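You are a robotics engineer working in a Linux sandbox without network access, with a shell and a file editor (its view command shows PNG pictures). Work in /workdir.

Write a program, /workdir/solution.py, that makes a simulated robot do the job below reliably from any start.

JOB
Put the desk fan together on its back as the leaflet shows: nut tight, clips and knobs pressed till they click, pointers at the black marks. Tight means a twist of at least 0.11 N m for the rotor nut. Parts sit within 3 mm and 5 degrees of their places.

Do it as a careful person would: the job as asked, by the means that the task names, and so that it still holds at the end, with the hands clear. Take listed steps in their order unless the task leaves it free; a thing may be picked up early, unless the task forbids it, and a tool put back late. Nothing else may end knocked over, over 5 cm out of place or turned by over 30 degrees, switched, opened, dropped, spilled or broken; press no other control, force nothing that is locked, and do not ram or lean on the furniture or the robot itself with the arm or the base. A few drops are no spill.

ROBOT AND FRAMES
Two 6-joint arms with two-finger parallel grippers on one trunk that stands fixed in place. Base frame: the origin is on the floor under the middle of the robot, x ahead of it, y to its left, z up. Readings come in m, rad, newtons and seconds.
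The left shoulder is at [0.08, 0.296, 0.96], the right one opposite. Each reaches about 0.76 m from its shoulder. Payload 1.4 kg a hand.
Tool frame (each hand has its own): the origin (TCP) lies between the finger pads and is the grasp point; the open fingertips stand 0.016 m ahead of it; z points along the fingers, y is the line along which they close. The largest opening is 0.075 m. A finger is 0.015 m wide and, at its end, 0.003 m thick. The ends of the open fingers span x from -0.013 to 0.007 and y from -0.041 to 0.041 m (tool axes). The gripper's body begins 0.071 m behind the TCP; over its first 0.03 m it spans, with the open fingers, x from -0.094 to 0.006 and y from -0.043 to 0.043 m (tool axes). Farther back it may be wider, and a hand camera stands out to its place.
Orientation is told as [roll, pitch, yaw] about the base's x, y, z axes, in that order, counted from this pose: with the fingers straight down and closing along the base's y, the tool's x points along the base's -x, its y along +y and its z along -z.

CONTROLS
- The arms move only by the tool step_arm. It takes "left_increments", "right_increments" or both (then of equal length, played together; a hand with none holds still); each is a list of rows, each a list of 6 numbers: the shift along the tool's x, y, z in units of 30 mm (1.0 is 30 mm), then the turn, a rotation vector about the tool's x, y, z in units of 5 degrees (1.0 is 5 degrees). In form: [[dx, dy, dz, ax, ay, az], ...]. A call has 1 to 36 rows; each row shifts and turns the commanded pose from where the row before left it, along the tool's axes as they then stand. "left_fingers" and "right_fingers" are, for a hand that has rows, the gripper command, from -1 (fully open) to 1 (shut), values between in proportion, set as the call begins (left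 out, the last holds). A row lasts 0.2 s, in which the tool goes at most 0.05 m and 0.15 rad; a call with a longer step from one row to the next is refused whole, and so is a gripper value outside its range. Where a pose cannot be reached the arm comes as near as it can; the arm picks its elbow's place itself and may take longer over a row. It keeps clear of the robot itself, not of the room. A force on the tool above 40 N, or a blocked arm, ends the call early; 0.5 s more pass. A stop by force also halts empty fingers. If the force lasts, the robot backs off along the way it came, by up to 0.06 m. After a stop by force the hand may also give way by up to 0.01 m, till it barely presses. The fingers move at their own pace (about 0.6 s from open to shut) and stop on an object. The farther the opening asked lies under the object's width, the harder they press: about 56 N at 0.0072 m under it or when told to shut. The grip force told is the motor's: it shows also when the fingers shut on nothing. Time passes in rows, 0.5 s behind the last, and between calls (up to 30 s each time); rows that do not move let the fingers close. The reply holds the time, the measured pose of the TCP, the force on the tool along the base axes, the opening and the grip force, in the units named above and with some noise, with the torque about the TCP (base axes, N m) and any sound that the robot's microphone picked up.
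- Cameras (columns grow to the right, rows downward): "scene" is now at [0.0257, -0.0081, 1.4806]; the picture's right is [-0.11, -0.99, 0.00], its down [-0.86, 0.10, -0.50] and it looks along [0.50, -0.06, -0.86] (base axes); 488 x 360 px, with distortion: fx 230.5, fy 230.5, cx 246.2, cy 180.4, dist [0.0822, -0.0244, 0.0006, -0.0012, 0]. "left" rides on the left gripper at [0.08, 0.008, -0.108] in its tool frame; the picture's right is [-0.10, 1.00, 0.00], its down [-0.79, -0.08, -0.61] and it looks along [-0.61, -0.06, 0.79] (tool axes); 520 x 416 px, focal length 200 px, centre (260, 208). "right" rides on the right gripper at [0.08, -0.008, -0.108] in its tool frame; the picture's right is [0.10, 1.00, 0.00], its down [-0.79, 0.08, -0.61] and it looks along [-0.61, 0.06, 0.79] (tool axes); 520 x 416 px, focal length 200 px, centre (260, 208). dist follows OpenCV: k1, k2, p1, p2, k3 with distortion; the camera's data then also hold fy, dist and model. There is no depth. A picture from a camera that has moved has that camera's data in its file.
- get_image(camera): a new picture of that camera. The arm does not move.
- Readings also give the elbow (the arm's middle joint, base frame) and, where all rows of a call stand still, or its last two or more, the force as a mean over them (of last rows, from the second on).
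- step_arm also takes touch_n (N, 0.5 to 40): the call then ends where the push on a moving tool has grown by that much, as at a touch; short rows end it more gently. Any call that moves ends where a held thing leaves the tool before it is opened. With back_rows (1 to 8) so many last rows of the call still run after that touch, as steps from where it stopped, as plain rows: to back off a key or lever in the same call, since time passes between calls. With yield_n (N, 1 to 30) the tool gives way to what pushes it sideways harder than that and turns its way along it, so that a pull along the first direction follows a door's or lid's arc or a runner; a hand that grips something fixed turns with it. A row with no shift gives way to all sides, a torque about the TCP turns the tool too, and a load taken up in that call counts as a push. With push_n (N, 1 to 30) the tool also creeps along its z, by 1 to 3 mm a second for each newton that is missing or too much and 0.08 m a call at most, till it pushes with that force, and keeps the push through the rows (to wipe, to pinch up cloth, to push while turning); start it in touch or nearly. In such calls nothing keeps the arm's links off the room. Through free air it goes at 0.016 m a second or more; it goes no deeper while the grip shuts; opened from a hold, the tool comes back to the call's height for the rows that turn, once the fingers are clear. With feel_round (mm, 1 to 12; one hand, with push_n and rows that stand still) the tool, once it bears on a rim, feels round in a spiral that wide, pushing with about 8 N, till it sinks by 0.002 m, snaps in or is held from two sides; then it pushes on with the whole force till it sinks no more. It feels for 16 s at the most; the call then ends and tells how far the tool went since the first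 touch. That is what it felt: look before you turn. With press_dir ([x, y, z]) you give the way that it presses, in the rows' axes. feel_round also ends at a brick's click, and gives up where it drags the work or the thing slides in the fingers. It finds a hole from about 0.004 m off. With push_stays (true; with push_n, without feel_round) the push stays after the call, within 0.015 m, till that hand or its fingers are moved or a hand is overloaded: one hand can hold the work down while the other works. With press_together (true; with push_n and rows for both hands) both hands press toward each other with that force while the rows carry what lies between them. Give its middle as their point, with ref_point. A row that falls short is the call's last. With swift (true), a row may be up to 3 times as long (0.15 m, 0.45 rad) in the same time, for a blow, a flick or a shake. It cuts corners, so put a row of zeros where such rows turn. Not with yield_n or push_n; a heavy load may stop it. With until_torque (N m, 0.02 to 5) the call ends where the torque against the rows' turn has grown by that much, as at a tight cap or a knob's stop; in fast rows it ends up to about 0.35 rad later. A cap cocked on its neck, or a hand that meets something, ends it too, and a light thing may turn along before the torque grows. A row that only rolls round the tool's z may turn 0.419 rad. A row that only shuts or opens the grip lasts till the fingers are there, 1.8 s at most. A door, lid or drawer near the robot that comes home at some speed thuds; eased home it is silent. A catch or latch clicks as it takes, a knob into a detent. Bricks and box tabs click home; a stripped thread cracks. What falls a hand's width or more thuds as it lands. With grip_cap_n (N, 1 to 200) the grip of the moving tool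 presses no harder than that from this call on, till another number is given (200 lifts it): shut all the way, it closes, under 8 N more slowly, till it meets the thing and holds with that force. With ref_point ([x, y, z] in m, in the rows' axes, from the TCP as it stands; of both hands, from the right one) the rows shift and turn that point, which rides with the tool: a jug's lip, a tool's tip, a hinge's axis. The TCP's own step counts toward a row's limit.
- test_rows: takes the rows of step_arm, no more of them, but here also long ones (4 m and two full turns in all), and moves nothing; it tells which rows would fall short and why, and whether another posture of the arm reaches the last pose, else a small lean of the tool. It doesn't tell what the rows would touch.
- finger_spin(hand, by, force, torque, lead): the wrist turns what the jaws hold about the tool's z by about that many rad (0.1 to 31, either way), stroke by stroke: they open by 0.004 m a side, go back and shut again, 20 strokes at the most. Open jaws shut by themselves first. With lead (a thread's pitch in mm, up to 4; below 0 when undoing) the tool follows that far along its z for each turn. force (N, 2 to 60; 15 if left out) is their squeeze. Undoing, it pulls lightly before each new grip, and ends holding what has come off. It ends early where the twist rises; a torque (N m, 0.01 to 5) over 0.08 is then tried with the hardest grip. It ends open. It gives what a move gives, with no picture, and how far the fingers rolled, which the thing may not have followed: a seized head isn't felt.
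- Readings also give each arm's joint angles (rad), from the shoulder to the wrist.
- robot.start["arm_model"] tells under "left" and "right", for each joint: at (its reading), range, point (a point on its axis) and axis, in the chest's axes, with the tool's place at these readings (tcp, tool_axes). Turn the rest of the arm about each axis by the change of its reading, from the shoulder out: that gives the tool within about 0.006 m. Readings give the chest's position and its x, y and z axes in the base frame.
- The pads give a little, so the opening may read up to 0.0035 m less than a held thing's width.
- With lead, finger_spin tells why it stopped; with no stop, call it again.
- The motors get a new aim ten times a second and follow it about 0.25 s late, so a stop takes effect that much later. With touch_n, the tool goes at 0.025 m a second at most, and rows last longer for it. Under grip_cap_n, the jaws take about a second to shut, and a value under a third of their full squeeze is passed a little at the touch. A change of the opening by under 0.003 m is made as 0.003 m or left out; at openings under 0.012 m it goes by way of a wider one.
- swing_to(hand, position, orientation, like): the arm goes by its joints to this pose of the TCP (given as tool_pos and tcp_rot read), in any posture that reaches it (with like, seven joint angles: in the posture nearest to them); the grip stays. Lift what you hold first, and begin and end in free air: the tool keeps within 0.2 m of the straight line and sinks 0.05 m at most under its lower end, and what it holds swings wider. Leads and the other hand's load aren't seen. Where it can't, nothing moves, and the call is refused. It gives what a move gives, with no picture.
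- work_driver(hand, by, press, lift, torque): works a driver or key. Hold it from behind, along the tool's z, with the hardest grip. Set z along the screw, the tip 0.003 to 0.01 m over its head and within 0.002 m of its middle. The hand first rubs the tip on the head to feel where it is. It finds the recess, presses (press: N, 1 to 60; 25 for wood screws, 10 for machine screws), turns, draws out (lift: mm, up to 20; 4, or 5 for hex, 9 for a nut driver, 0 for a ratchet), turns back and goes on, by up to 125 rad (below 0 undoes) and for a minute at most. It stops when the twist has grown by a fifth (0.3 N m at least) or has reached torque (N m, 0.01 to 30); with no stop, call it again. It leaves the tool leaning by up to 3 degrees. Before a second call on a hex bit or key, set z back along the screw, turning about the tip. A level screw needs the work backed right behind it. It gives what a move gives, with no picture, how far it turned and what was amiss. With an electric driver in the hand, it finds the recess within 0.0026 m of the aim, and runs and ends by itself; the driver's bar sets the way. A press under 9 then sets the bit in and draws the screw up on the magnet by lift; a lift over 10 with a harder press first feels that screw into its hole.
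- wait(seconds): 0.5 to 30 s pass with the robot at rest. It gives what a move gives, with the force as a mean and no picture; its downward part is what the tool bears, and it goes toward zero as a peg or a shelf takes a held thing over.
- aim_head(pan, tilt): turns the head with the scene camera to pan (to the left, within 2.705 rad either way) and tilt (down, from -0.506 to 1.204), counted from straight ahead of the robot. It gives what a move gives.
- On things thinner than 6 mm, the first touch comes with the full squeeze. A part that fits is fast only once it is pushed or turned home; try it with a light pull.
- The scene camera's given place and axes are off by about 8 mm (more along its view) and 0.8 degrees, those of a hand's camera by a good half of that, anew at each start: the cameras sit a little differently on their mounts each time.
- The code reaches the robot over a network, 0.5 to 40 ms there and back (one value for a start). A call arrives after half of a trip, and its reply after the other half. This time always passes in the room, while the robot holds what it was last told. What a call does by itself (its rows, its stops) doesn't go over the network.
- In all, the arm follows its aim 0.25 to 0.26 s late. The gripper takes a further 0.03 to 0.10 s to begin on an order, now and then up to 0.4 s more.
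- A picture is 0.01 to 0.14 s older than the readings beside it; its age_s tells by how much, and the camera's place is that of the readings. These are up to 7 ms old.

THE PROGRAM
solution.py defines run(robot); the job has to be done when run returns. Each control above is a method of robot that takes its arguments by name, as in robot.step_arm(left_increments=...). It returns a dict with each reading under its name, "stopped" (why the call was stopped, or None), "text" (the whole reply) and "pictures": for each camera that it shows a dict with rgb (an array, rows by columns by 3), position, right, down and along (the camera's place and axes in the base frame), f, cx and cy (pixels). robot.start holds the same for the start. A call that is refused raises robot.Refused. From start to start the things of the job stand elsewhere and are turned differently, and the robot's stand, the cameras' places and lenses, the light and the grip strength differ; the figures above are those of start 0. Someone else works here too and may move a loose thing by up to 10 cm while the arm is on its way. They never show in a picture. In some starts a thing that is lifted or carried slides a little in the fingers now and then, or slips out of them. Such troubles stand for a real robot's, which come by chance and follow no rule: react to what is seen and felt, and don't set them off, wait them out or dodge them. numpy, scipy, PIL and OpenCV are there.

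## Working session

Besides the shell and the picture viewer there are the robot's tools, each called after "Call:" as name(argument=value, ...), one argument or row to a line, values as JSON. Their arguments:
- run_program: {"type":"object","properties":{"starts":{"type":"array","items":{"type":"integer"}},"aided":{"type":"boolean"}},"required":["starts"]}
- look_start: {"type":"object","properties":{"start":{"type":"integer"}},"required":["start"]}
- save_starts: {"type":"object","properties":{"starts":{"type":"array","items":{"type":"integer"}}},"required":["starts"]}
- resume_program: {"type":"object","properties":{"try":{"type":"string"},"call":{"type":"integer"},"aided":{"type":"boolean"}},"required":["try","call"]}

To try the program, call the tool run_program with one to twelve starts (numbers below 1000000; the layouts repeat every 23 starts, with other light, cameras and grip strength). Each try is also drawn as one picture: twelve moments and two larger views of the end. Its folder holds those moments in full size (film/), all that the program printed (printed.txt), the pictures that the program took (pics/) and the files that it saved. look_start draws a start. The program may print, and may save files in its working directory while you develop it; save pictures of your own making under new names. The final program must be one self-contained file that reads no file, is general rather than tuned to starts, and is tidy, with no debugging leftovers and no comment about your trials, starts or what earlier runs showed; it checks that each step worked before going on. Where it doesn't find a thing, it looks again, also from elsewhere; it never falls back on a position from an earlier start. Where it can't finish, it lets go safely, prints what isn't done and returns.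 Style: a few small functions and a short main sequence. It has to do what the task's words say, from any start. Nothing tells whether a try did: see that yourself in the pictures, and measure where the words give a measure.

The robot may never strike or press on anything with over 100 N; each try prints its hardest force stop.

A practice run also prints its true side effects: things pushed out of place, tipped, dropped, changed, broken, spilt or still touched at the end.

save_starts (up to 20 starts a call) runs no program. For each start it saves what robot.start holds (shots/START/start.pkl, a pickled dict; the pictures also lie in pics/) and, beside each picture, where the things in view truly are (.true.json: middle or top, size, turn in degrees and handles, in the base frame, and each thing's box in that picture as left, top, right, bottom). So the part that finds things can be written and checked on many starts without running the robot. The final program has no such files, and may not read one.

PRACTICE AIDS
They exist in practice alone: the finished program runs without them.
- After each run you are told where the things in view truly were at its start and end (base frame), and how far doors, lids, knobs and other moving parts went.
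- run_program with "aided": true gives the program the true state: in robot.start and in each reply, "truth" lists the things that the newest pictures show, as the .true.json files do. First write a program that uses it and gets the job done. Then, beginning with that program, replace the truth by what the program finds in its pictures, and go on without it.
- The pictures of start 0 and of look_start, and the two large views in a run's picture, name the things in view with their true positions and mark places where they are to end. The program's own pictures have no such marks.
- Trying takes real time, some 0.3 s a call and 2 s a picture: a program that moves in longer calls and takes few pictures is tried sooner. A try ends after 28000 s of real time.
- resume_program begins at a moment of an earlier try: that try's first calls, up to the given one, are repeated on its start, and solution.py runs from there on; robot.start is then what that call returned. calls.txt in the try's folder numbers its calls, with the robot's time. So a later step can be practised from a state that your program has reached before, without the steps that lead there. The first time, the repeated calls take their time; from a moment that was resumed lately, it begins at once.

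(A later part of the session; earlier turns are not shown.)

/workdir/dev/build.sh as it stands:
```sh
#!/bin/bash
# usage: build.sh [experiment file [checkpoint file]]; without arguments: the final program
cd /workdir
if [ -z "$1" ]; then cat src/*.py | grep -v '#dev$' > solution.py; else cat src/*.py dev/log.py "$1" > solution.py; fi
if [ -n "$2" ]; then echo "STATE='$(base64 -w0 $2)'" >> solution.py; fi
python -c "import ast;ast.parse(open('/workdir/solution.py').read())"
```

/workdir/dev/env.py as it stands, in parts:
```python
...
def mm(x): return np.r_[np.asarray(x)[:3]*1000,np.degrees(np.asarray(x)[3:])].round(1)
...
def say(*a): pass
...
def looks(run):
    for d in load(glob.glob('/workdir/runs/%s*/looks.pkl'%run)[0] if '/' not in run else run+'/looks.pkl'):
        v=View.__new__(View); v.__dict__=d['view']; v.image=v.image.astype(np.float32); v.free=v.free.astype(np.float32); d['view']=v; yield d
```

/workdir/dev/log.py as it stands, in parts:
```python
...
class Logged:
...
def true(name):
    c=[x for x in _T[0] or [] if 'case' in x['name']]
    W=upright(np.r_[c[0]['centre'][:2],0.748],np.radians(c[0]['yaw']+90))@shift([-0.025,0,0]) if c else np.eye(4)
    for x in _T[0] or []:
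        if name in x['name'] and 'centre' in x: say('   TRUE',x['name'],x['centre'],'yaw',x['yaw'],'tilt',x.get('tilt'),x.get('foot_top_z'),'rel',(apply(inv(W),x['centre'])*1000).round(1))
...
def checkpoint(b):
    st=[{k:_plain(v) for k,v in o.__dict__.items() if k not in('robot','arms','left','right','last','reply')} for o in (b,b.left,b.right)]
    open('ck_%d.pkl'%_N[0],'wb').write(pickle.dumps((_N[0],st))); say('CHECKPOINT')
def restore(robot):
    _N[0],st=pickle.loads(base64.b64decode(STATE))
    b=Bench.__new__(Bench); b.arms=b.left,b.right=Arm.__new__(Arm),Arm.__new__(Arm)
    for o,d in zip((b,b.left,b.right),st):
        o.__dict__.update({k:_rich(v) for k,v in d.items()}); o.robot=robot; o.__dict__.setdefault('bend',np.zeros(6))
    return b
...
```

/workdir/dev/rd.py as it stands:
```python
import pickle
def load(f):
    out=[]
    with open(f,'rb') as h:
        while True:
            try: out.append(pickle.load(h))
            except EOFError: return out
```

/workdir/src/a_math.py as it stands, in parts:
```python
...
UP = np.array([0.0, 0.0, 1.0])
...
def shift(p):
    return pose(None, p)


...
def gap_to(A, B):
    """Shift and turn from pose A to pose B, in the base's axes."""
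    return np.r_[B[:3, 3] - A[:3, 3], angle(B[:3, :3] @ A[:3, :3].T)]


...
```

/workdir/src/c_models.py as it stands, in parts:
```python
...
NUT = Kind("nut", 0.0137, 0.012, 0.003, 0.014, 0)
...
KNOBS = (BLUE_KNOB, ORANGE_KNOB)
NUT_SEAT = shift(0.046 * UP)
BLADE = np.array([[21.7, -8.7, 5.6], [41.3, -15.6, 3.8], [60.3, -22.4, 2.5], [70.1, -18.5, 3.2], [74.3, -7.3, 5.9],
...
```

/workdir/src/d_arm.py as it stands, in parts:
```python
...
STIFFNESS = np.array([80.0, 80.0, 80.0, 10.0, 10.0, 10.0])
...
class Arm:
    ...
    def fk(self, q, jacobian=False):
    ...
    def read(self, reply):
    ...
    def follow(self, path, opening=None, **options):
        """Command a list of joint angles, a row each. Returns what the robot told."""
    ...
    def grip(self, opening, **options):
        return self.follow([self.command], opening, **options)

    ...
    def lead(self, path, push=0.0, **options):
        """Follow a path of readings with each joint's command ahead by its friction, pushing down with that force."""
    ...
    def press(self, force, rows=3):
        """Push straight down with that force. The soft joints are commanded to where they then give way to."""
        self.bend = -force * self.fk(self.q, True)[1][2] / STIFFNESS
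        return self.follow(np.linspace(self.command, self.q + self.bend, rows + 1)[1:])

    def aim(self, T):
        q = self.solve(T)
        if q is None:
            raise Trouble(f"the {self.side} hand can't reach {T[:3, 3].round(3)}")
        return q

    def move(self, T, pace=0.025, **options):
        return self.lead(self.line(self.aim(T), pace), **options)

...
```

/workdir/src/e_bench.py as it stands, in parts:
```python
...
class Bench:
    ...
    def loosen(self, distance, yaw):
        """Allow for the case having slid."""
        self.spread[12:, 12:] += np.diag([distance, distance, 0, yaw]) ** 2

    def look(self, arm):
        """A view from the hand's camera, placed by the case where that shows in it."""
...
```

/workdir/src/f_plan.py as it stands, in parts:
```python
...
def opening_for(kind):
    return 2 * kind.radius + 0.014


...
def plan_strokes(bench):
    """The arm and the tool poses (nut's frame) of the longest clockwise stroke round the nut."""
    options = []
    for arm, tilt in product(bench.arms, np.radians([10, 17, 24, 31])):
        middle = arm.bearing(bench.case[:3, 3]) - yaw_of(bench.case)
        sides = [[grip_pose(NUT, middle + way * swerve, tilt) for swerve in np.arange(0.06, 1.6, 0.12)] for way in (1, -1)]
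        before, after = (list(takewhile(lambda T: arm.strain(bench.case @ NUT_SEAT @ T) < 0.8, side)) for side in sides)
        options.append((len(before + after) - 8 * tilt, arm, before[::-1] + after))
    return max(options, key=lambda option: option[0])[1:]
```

View /workdir/runs/021_start2/film.png

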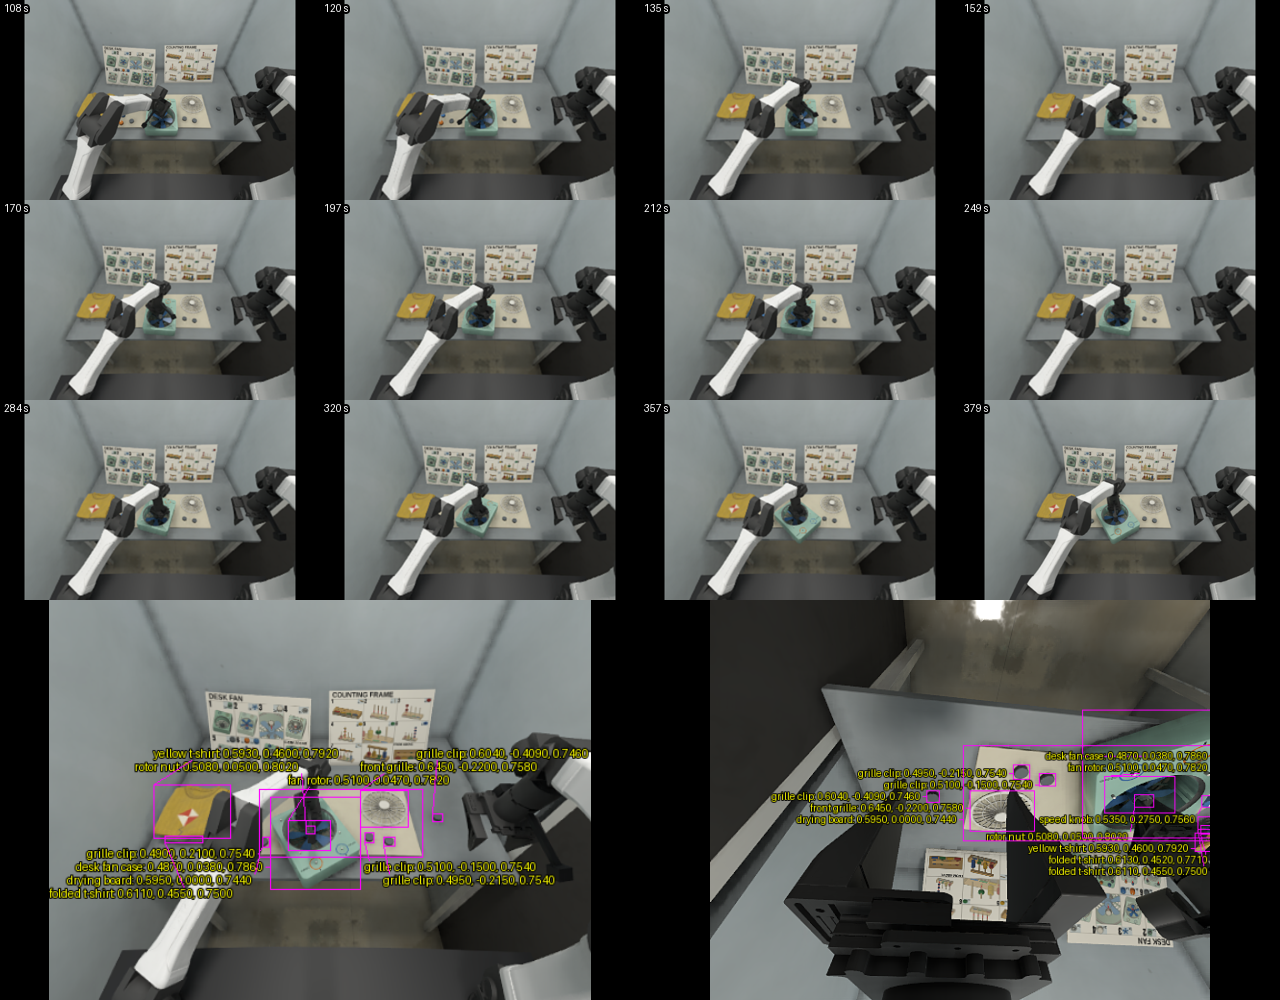

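```bash
cd /workdir && python - <<'EOF'
exec(open('/workdir/dev/env.py').read())
d=list(looks('021'))[-1]
print([x for x in d['truth'] if 'nut' in x['name']])
EOF
sed -i 's/^NUT_SEAT = shift(0.046 \* UP)/NUT_SEAT = shift(0.046 * UP)\nNUT_GRIP = shift(0.0485 * UP)/' src/c_models.py; sed -i 's/bench.case @ NUT_SEAT @ T/bench.case @ NUT_GRIP @ T/' src/f_plan.py
cat > dev/e13.py <<'EOF'
def run(robot):
    robot=Logged(robot); b=restore(robot); L,R=b.arms
    L.press(0); L.grip(opening_for(NUT)); L.kind=None
    A,S=plan_strokes(b); say(A.side,len(S),np.degrees(np.arccos(-S[0][2,2]))); assert A is L
    home=b.case@NUT_GRIP
    A.move(shift(0.02*UP)@A.pose); stops=0
    for k in range(20):
        A.move(shift(0.016*UP)@home@S[len(S)//2]); A.move(shift(0.016*UP)@home@S[0]); b.loosen(0.004,0.08); v=b.look(A); true('nut'); true('case')
        off=b.case[:3,3]+NUT_GRIP[:3,3]-home[:3,3]
        A.move(shift(off)@home@S[0],0.006); e=gap_to(shift(off)@home@S[0],A.pose)
        A.grip(0); A.press(14)
        r=A.lead([A.aim(shift(off*(1-i/len(S)))@home@T) for i,T in enumerate(S)][1:],14,until_torque=0.16)
        say(k,v.sighted,mm(e),A.gap,A.force,A.moment,mm(gap_to(home@S[-1],A.pose)))
        stops+=bool(r['stopped'])
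        if stops==2: break
        A.press(0); A.grip(opening_for(NUT)); A.move(shift(0.016*UP)@A.pose)
    b.loosen(0.004,0.08); b.look(A); true('nut'); true('case'); true('fan rotor')
    checkpoint(b)
    A.press(20); q0=A.q.copy(); T0=A.pose
    for tau in (0.2,0.3,0.4,0.5,0.7,1.0):
        c=q0+A.fk(q0,True)[1].T@np.array([0,0,-20,0,0,-tau])/STIFFNESS
        A.follow([c,c,c]); b.look(A); say(tau,A.force,A.moment,mm(gap_to(T0,A.pose))); true('nut'); true('case')
EOF
dev/build.sh dev/e13.py runs/020_start2/ck_123.pkl
```

```text
[{'name': 'rotor nut', 'centre': [0.508, 0.05, 0.802], 'size': [0.028, 0.028, 0.014], 'yaw': 47.0, 'tilt': 0, 'foot_top_z': [0.794, 0.809]}]
```

Call:
resume_program(
  try="020_start2",
  call=123,
  aided=true,
)

```text
start 2: the program ran to its end; ended at 451 s after 156 calls; force stops 0; side effects: bf nut is still touched; picture: runs/022_start2/film.png
truly, at the start (base frame, m): fan rotor middle [0.649, 0.211, 0.76], turned -90.0 degrees; front grille middle [0.645, -0.22, 0.758], turned -90.0 degrees; rotor nut middle [0.535, 0.15, 0.755], turned 180.0 degrees; grille clip middle [0.51, -0.15, 0.754], turned 180.0 degrees; grille clip middle [0.495, -0.215, 0.754], turned 180.0 degrees; grille clip middle [0.604, -0.409, 0.746], turned -69.0 degrees; grille clip middle [0.49, 0.21, 0.754], turned 180.0 degrees; speed knob middle [0.535, 0.275, 0.756], turned -55.0 degrees; timer knob middle [0.475, 0.275, 0.756], turned -55.0 degrees; room door lever middle [0.338, -0.684, 1.021], turned to -0.0 degrees (shut 0.0, open 40.0); yellow t-shirt middle [0.593, 0.46, 0.792], its own corners (two of the hem, then the upper outer ends) [[0.704, 0.485, 0.795], [0.701, 0.41, 0.789], [0.621, 0.393, 0.791], [0.624,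 0.523, 0.792]], the middle of its top edge [0.705, 0.462, 0.791], 27% lying open; folded t-shirt middle [0.613, 0.452, 0.771], turned -89.0 degrees; folded t-shirt middle [0.611, 0.455, 0.75], turned -91.0 degrees
truly, at the end (base frame, m): fan rotor middle [0.491, 0.0, 0.782], turned -88.0 degrees; front grille middle [0.645, -0.22, 0.758], turned -90.0 degrees; rotor nut middle [0.492, 0.004, 0.802], turned -160.0 degrees; grille clip middle [0.51, -0.15, 0.754], turned 180.0 degrees; grille clip middle [0.495, -0.215, 0.754], turned 180.0 degrees; grille clip middle [0.604, -0.409, 0.746], turned -69.0 degrees; grille clip middle [0.49, 0.21, 0.754], turned 180.0 degrees; speed knob middle [0.535, 0.275, 0.756], turned -55.0 degrees; timer knob middle [0.475, 0.275, 0.756], turned -55.0 degrees; desk fan case middle [0.516, 0.005, 0.786], turned -87.0 degrees; drying board middle [0.595, 0.0, 0.744], turned -90.0 degrees
truly, parts that move: room door lever turns from 0 (shut) to 40 (open) degrees: -0 at the start, -0 to -0 on the way, -0 at the end
```

```bash
cd /workdir; cat $(ls -d runs/* | tail -1)/dbg.txt | sed 's/  */ /g; s/TRUE//; s/desk fan//; s/rel.*//; s/tilt 0//'
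```

```text
125 left 26 10.000000000000012
129  rotor nut [0.485, 0.009, 0.807] yaw 134.0  [0.8, 0.815] 
129   case [0.51, 0.009, 0.786] yaw -90.0  [0.748, 0.824] 
133 0 True [-1.4 -1.1 0.2 -0.2 -0. -0.4] 0.0266 [-5.3 3.5 9.3] [0.18 0.19 0.02] [-3.2 -1.4 -6.9 -0.2 0.5 -0.1]
139  rotor nut [0.484, 0.01, 0.807] yaw -40.0  [0.8, 0.814] 
139   case [0.509, 0.01, 0.786] yaw -91.0  [0.748, 0.824] 
143 1 True [-1.9 -0. -3.2 0.1 0.2 -0.1] 0.0269 [-8.7 3.3 8.9] [-0.15 -0.51 0.08] [-3.6 -0.1 -6.9 0.2 0.6 -0. ]
149  rotor nut [0.484, 0.01, 0.806] yaw 148.0  [0.799, 0.814] 
149   case [0.509, 0.01, 0.786] yaw -91.0  [0.748, 0.824] 
153 2 True [-2.9 -0.2 -2. 0.1 0.4 -0.2] 0.0266 [-1.2 1.2 9.7] [-0.27 -0.43 0.06] [-3. 0.3 -5.5 0.3 0.6 0.3]
159  rotor nut [0.483, 0.011, 0.806] yaw -22.0  [0.799, 0.813] 
159   case [0.508, 0.01, 0.786] yaw -91.0  [0.748, 0.824] 
163 3 True [-1. -0.9 -0.8 -0.2 0.1 -0.1] 0.0263 [ 4.9 -4.3 12.5] [-0.03 -0.15 0.09] [-2. 0.3 -4.8 0.3 0.6 -0. ]
169  rotor nut [0.485, 0.01, 0.805] yaw 166.0  [0.798, 0.813] 
169   case [0.51, 0.01, 0.786] yaw -91.0  [0.748, 0.824] 
173 4 True [-1.5 -0.2 -2. -0. 0.2 0. ] 0.0265 [-6.3 3.2 9.7] [-0.15 -0.35 0.06] [-3.1 -0.6 -6.8 0.2 0.7 -0.2]
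179  rotor nut [0.484, 0.01, 0.805] yaw -6.0  [0.798, 0.812] 
179   case [0.509, 0.01, 0.786] yaw -91.0  [0.748, 0.824] 
183 5 True [-1.5 -0.8 -2.4 -0.1 0.3 -0.2] 0.0265 [-2.4 1. 9.7] [-0.06 -0.33 0.11] [-2.9 -0.7 -6.2 0. 0.8 -0.1]
189  rotor nut [0.484, 0.01, 0.805] yaw -177.0  [0.797, 0.812] 
189   case [0.509, 0.01, 0.786] yaw -91.0  [0.748, 0.824] 
193 6 True [-2.3 -0. -4.8 0.3 0.5 -0.1] 0.0267 [ 0.4 0.1 11.7] [-0.02 -0.02 0.11] [-2.3 -0.3 -7.6 0.1 0.5 0.2]
199  rotor nut [0.484, 0.01, 0.804] yaw 10.0  [0.797, 0.811] 
199   case [0.509, 0.01, 0.786] yaw -91.0  [0.748, 0.824] 
203 7 True [-2.1 0.4 -4. 0.1 0.4 -0.1] 0.0267 [-5.6 3. 9. ] [ 0.04 -0.18 0.1 ] [-2.6 0.4 -7.6 0.4 0.8 0. ]
209  rotor nut [0.485, 0.01, 0.804] yaw -161.0  [0.796, 0.811] 
209   case [0.51, 0.01, 0.786] yaw -91.0  [0.748, 0.824] 
213 8 True [-0.6 -0.9 -2.4 0.1 0.4 -0.1] 0.0265 [ 3.9 -2.8 12.3] [ 0.07 -0.03 0.06] [-1.4 -1.1 -6.6 -0.4 0.7 -0.1]
219  rotor nut [0.486, 0.01, 0.803] yaw 29.0  [0.796, 0.81] 
219   case [0.511, 0.009, 0.786] yaw -91.0  [0.748, 0.824] 
223 9 True [ 0.3 -1.2 -3.8 -0.1 0.4 -0. ] 0.0262 [ 1.6 -1. 9.4] [ 0.03 -0.13 0.11] [ 0.2 -1. -8.3 -0.2 0.7 -0.1]
229  rotor nut [0.488, 0.008, 0.803] yaw -143.0  [0.795, 0.81] 
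229   case [0.513, 0.008, 0.786] yaw -91.0  [0.748, 0.824] 
233 10 True [ 0.9 -1. -1.7 -0.1 -0. -0.2] 0.0265 [ 3.3 -3. 11. ] [-0.05 -0.02 0.08] [ 1.3 -3.8 -5.9 -0.7 0.2 -0.3]
239  rotor nut [0.488, 0.008, 0.802] yaw 44.0  [0.795, 0.809] 
239   case [0.513, 0.008, 0.786] yaw -90.0  [0.748, 0.824] 
243 11 True [ 4.1 -3.5 -1.8 -0.5 -0.4 0. ] 0.0267 [ 7.6 -4.9 10.9] [0.18 0.46 0.06] [ 2.2 -6.2 -7.1 -1.9 0.3 -0. ]
249  rotor nut [0.491, 0.006, 0.802] yaw -128.0  [0.794, 0.809] 
249   case [0.516, 0.006, 0.786] yaw -90.0  [0.748, 0.824] 
253 STOPPED stopped in row 6 (left hand): the torque grew by the amount asked; the commanded pose is now the measured one
254 12 True [ 2.6 -3.3 0.1 -0.9 -0.6 0. ] 0.0267 [ 2. -1.6 0.7] [-0.16 -0.14 0.01] [ 5.7 -9.3 -1.5 -0.7 1.1 142.2]
260  rotor nut [0.492, 0.003, 0.802] yaw -157.0  [0.794, 0.809] 
260   case [0.517, 0.005, 0.786] yaw -87.0  [0.748, 0.824] 
264 STOPPED stopped in row 2 (left hand): the torque grew by the amount asked; the commanded pose is now the measured one
265 13 True [-1.7 -0.5 1.2 -0.1 0. -0.1] 0.026 [ 3.9 -1.8 1.5] [-0.02 -0.02 0. ] [ 7.1 -10. 0.5 -0.1 0.4 169.2]
266  rotor nut [0.492, 0.003, 0.802] yaw -159.0  [0.794, 0.809] 
266   case [0.517, 0.005, 0.786] yaw -85.0  [0.748, 0.824] 
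266  fan rotor [0.491, 0.0, 0.782] yaw -87.0  [0.77, 0.794] 
266 CHECKPOINT
269 0.2 [ 1.8 -0.5 20.4] [0.1 0.16 0.03] [ 2.7 -1.6 6.1 -0.6 -0.6 -0.1]
269  rotor nut [0.492, 0.003, 0.801] yaw -159.0  [0.794, 0.809] 
269   case [0.517, 0.006, 0.786] yaw -85.0  [0.748, 0.824] 
271 0.3 [ 3.4 -2.4 19.3] [0.17 0.21 0.12] [ 2.4 -1.8 6.5 -0.6 -0.6 -0.5]
271  rotor nut [0.492, 0.003, 0.801] yaw -159.0  [0.794, 0.809] 
271   case [0.517, 0.006, 0.786] yaw -85.0  [0.748, 0.824] 
273 0.4 [ 2.5 -0.5 19.6] [0.14 0.18 0.14] [ 2.2 -1.9 6.8 -0.6 -0.6 -0.7]
273  rotor nut [0.492, 0.003, 0.801] yaw -159.0  [0.794, 0.809] 
273   case [0.517, 0.006, 0.786] yaw -85.0  [0.748, 0.824] 
275 0.5 [ 2.8 -1.9 19.8] [0.09 0.11 0.17] [ 2. -2. 7.1 -0.6 -0.7 -1.1]
275  rotor nut [0.492, 0.004, 0.801] yaw -159.0  [0.794, 0.809] 
275   case [0.517, 0.006, 0.786] yaw -85.0  [0.748, 0.824] 
277 0.7 [ 0.9 -1. 19.1] [0.09 0.08 0.35] [ 1.9 -2.1 7.4 -0.6 -0.7 -1.4]
277  rotor nut [0.492, 0.004, 0.802] yaw -159.0  [0.794, 0.809] 
277   case [0.517, 0.006, 0.786] yaw -85.0  [0.748, 0.824] 
279 1.0 [ 2.5 -1.1 19.1] [0.04 0.13 0.38] [ 1.7 -2.1 7.6 -0.5 -0.9 -3.2]
279  rotor nut [0.492, 0.004, 0.802] yaw -160.0  [0.794, 0.809] 
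279   case [0.516, 0.005, 0.786] yaw -87.0  [0.748, 0.824] 
```

```bash
cd /workdir && ls && wc -l src/*.py dev/*.py && cat dev/build.sh && cat src/a_math.py src/b_vision.py
```

```text
dev
pics
runs
shots
solution.py
src
start0
v
    70 src/a_math.py
   157 src/b_vision.py
   255 src/c_models.py
   158 src/d_arm.py
   108 src/e_bench.py
   103 src/f_plan.py
   139 src/g_hands.py
    68 dev/base.py
    55 dev/cal1.py
    30 dev/cal2.py
    11 dev/cal3.py
    34 dev/e1.py
    24 dev/e10.py
     8 dev/e11.py
    19 dev/e12.py
    22 dev/e13.py
    26 dev/e2.py
    11 dev/e3.py
    19 dev/e4.py
    45 dev/e5.py
    10 dev/e6.py
    31 dev/e7.py
    22 dev/e8.py
    14 dev/e9.py
    36 dev/env.py
    49 dev/fing1.py
    24 dev/fing2.py
     3 dev/fing3.py
    47 dev/learn.py
    14 dev/learn2.py
    59 dev/log.py
    18 dev/mk.py
    16 dev/mont.py
     8 dev/ov.py
     7 dev/rd.py
    16 dev/stiff.py
    28 dev/t1.py
    11 dev/t2.py
    20 dev/t3.py
    14 dev/t4.py
    18 dev/t5.py
    16 dev/t6.py
    11 dev/t7.py
   130 dev/vis.py
  1984 total
#!/bin/bash
# usage: build.sh [experiment file [checkpoint file]]; without arguments: the final program
cd /workdir
if [ -z "$1" ]; then cat src/*.py | grep -v '#dev$' > solution.py; else cat src/*.py dev/log.py "$1" > solution.py; fi
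if [ -n "$2" ]; then echo "STATE='$(base64 -w0 $2)'" >> solution.py; fi
python -c "import ast;ast.parse(open('/workdir/solution.py').read())"
import copy
from collections import namedtuple
from itertools import product, takewhile

import cv2
import numpy as np
from numpy.lib.stride_tricks import sliding_window_view
from numpy.linalg import inv, norm
from scipy.spatial.transform import Rotation

UP = np.array([0.0, 0.0, 1.0])
DOWN = np.diag([-1.0, 1.0, -1.0])


def pose(R=None, p=(0, 0, 0)):
    T = np.eye(4)
    if R is not None:
        T[:3, :3] = R
    T[:3, 3] = p
    return T


def turn(vector):
    return cv2.Rodrigues(np.asarray(vector, float))[0]


def angle(R):
    return Rotation.from_matrix(R[:3, :3]).as_rotvec()


def upright(p, yaw=0.0):
    return pose(turn(yaw * UP), p)


def shift(p):
    return pose(None, p)


def nudge(x):
    return pose(turn(x[3:]), x[:3])


def twist(T):
    return np.r_[T[:3, 3], angle(T)]


def apply(T, P):
    return np.asarray(P) @ T[:3, :3].T + T[:3, 3]


def gap_to(A, B):
    """Shift and turn from pose A to pose B, in the base's axes."""
    return np.r_[B[:3, 3] - A[:3, 3], angle(B[:3, :3] @ A[:3, :3].T)]


def moved(T, x):
    return pose(turn(x[3:]) @ T[:3, :3], T[:3, 3] + x[:3])


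def yaw_of(T):
    return np.arctan2(T[1, 0], T[0, 0])


def wrap(a, period=2 * np.pi):
    return (a + period / 2) % period - period / 2


def attitude(heading, tilt):
    """Fingers leaning forward by tilt along the heading, closing level."""
    return turn(heading * UP) @ turn([0, -tilt, 0]) @ DOWN


LIGHT = np.array([0.3, 0.4, 0.3])
MINT = np.array([-0.7, 1.0, -0.3])
BLUE = np.array([-0.9, -0.1, 0.7])
ORANGE = np.array([0.8, -0.3, -0.8])
ANY = np.zeros(3)


def chroma(image):
    """Red against green, blue against green and brightness, all as logarithms."""
    a = np.log(cv2.GaussianBlur(image, (0, 0), 1.0).clip(1))
    return a[..., 0] - a[..., 1], a[..., 2] - a[..., 1], a[..., 1]


def white_balance(image):
    """Gains that bring the grey table, the beige board and the mint case to their colours."""
    u, v, y = chroma(image)
    lit = y > np.log(55)
    count = np.histogram2d(u[lit], v[lit], 140, [[-0.7, 0.7]] * 2)[0].astype(np.float32)
    count = np.log(cv2.GaussianBlur(count, (0, 0), 2.0) + 0.5)
    near = cv2.dilate(count, np.ones((7, 7)))
    score = count + np.roll(near, (-8, 16), (0, 1)) + np.roll(near, (21, 11), (0, 1))
    i, j = np.unravel_index(score.argmax(), score.shape)
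    return np.exp([0.695 - i / 100, 0, 0.695 - j / 100]).astype(np.float32)


def lookup(image, pixels):
    grid = pixels.reshape(len(pixels), -1, 2).clip(-1e4, 1e4).astype(np.float32)
    return cv2.remap(image, grid, None, cv2.INTER_LINEAR).reshape(pixels.shape[:-1] + image.shape[2:])


class View:
    """A picture with its lens, the camera's pose and a mask of what isn't hidden."""

    def __init__(self, picture, gains=1.0):
        self.image = picture["rgb"].astype(np.float32) * gains
        self.focal = np.array([picture["f"], picture.get("fy", picture["f"])])
        self.centre = np.array([picture["cx"], picture["cy"]]) - 0.5
        self.dist = picture.get("dist", np.zeros(5))
        axes = np.array([picture["right"], picture["down"], picture["along"]]).T
        self.pose = pose(turn(angle(axes)), picture["position"])
        self.free = np.ones(self.image.shape[:2], np.float32)

    def project(self, X):
        x = X[..., :2] / np.maximum(X[..., 2:], 1e-3)
        r = (x * x).sum(-1, keepdims=True).clip(0, 2.5)
        return x * (1 + self.dist[0] * r + self.dist[1] * r * r) * self.focal + self.centre

    def pixels(self, P):
        return self.project(apply(inv(self.pose), P))

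    def hide(self, X):
        cv2.fillPoly(self.free, [self.project(X).clip(-2000, 2000).round().astype(np.int32)], 0.0)

    def without(self, P):
        """A copy in which the body that these points (base frame) span is hidden too."""
        other = copy.copy(self)
        X = apply(inv(self.pose), P)
        X[:, 2] = X[:, 2].clip(0.01)
        outline = cv2.convexHull(self.project(X).clip(-9000, 9000).astype(np.int32))
        other.free = cv2.fillPoly(self.free.copy(), [outline], 0.0)
        return other


def edges(points, outward, colour, along=None, line=False):
    """Rows of point, outward direction, tangent, colour inside less outside, and thin line or step."""
    n = len(points)
    along = np.cross(UP, outward) if along is None else along
    return np.hstack([np.broadcast_to(a, (n, np.shape(a)[-1])) for a in (points, outward, along, colour, [line])])


def circle(centre, radius, n):
    a = (np.arange(n) + 0.5) * 2 * np.pi / n
    outward = np.c_[np.cos(a), np.sin(a), 0 * a]
    return np.asarray(centre) + radius * outward, outward


def silhouette(points, outward, profile, eye, colour):
    """The outline of an upright prism whose side is given as (inset, height) pairs."""
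    options = np.stack([points - outward * inset + UP * z for inset, z in profile], 1)
    sight = options - eye
    outermost = np.arctan2(np.einsum("ijk,ik->ij", sight, outward), -sight[..., 2]).argmax(1)
    return edges(options[np.arange(len(points)), outermost], outward, colour)


def cylinder(centre, radius, bottom, top, eye, colour, n=32, m=4):
    """The outline of an upright cylinder."""
    points, outward = circle((*centre, 0), radius, n)
    found = [silhouette(points, outward, [(0, bottom), (0, top)], eye, colour)]
    sight = eye[:2] - centre
    for side in (1, -1):
        a = np.arctan2(sight[1], sight[0]) + side * np.arccos(min(radius / norm(sight), 0.99))
        out = np.array([np.cos(a), np.sin(a), 0])
        heights = bottom + (top - bottom) * (np.arange(m) + 0.5) / m
        found.append(edges(np.r_[centre, 0] + radius * out + np.outer(heights, UP), out, colour, UP))
    return np.vstack(found)


def normals(view, X, outward, along):
    pixel = view.project(X)
    t = view.project(X + 1e-4 * along) - pixel
    t /= norm(t, axis=1, keepdims=True) + 1e-12
    n = np.c_[t[:, 1], -t[:, 0]]
    out = view.project(X + 1e-4 * outward) - pixel
    return pixel, t, n * np.where((n * out).sum(1) < 0, -1, 1)[:, None]


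def trace(view, T, E, reach):
    """Seek each edge of E across its expected place: pixel, normal, contrast and whether it is in view."""
    X = apply(T, E[:, :3])
    pixel, t, n = normals(view, X, E[:, 3:6] @ T[:3, :3].T, E[:, 6:9] @ T[:3, :3].T)
    steps = np.arange(-reach - 3, reach + 3.01, 0.5)
    across = pixel[:, None] + steps[:, None] * n[:, None]
    colours = sum(lookup(view.image, across + k * t[:, None]) for k in (-1, 0, 1)) / 3
    windows = sliding_window_view(colours * np.sqrt(120 / colours.mean((1, 2), keepdims=True).clip(30, 120)), 13, axis=1)
    x = np.arange(-6, 7) / 2
    step = -x * np.exp(-x * x / 1.6)
    line = np.exp(-x * x / 2.4) * (1 - x * x / 1.2)
    line -= line.mean()
    change = np.einsum("ijkl,il->ijk", windows, np.where(E[:, 12:] > 0, line / line.clip(0).sum(), step / step.clip(0).sum()))
    response = np.where(E[:, 9:12].any(1)[:, None], np.einsum("ijk,ik->ij", change, E[:, 9:12]), 0.6 * norm(change, axis=2))
    clear = sliding_window_view(lookup(view.free, across)[:, 3:-3], 7, axis=1).min(2) > 0.99
    steps = steps[6:-6]
    k = (response * clear * np.exp(-0.5 * (steps / reach) ** 2)).argmax(1).clip(1, len(steps) - 2)
    i = np.arange(len(E))
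    a, b, c = response[i, k - 1], response[i, k], response[i, k + 1]
    offset = steps[k] + 0.5 * ((a - c) / np.minimum(2 * (a - 2 * b + c), -1e-6)).clip(-1, 1)
    seen = (X[:, 2] > 0.02) & clear[:, len(steps) // 2]
    peak = seen & clear[i, k] & (b > 4) & (np.maximum(a, c) < 1.1 * b)
    return pixel + offset[:, None] * n, n, b * peak, seen


class Fit:
    """The pose of a thing in the camera's frame, from its edges and a guess with the given spread."""

    def __init__(self, view, guess, model, spread, reaches=(10, 6, 3, 2), start=None):
        T = guess if start is None else start
        prior = inv(spread) if np.ndim(spread) == 2 else np.diag(np.asarray(spread, float) ** -2)
        for reach in reaches:
            E = model(inv(T)[:3, 3])
            pixel, n, contrast, seen = trace(view, T, E, reach)
            for k in range(5):
                X = apply(T, E[:, :3])
                miss = ((view.project(X) - pixel) * n).sum(1)
                depth = X[:, 2:].clip(0.02)
                g = np.c_[n * view.focal, -(n * view.focal * X[:, :2]).sum(1, keepdims=True) / depth] / depth @ T[:3, :3]
                J = np.c_[g, np.cross(E[:, :3], g)]
                scale = max(0.5, reach / 2 * 0.65 ** k)
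                weight = (np.minimum(contrast / 12, 1) / (1 + (miss / scale) ** 2) / max(scale, 0.7)) ** 2
                self.information = J.T @ (J * weight[:, None])
                pull = J.T @ (weight * miss) + prior @ twist(inv(guess) @ T)
                T = T @ nudge(-np.linalg.solve(self.information + prior, pull))
        self.pose, self.edges = T, E
        self.hit = (contrast > 0) & (np.abs(miss) < 0.8)
        self.count = self.hit.sum()
        self.share = self.count / max(seen.sum(), 1)
```

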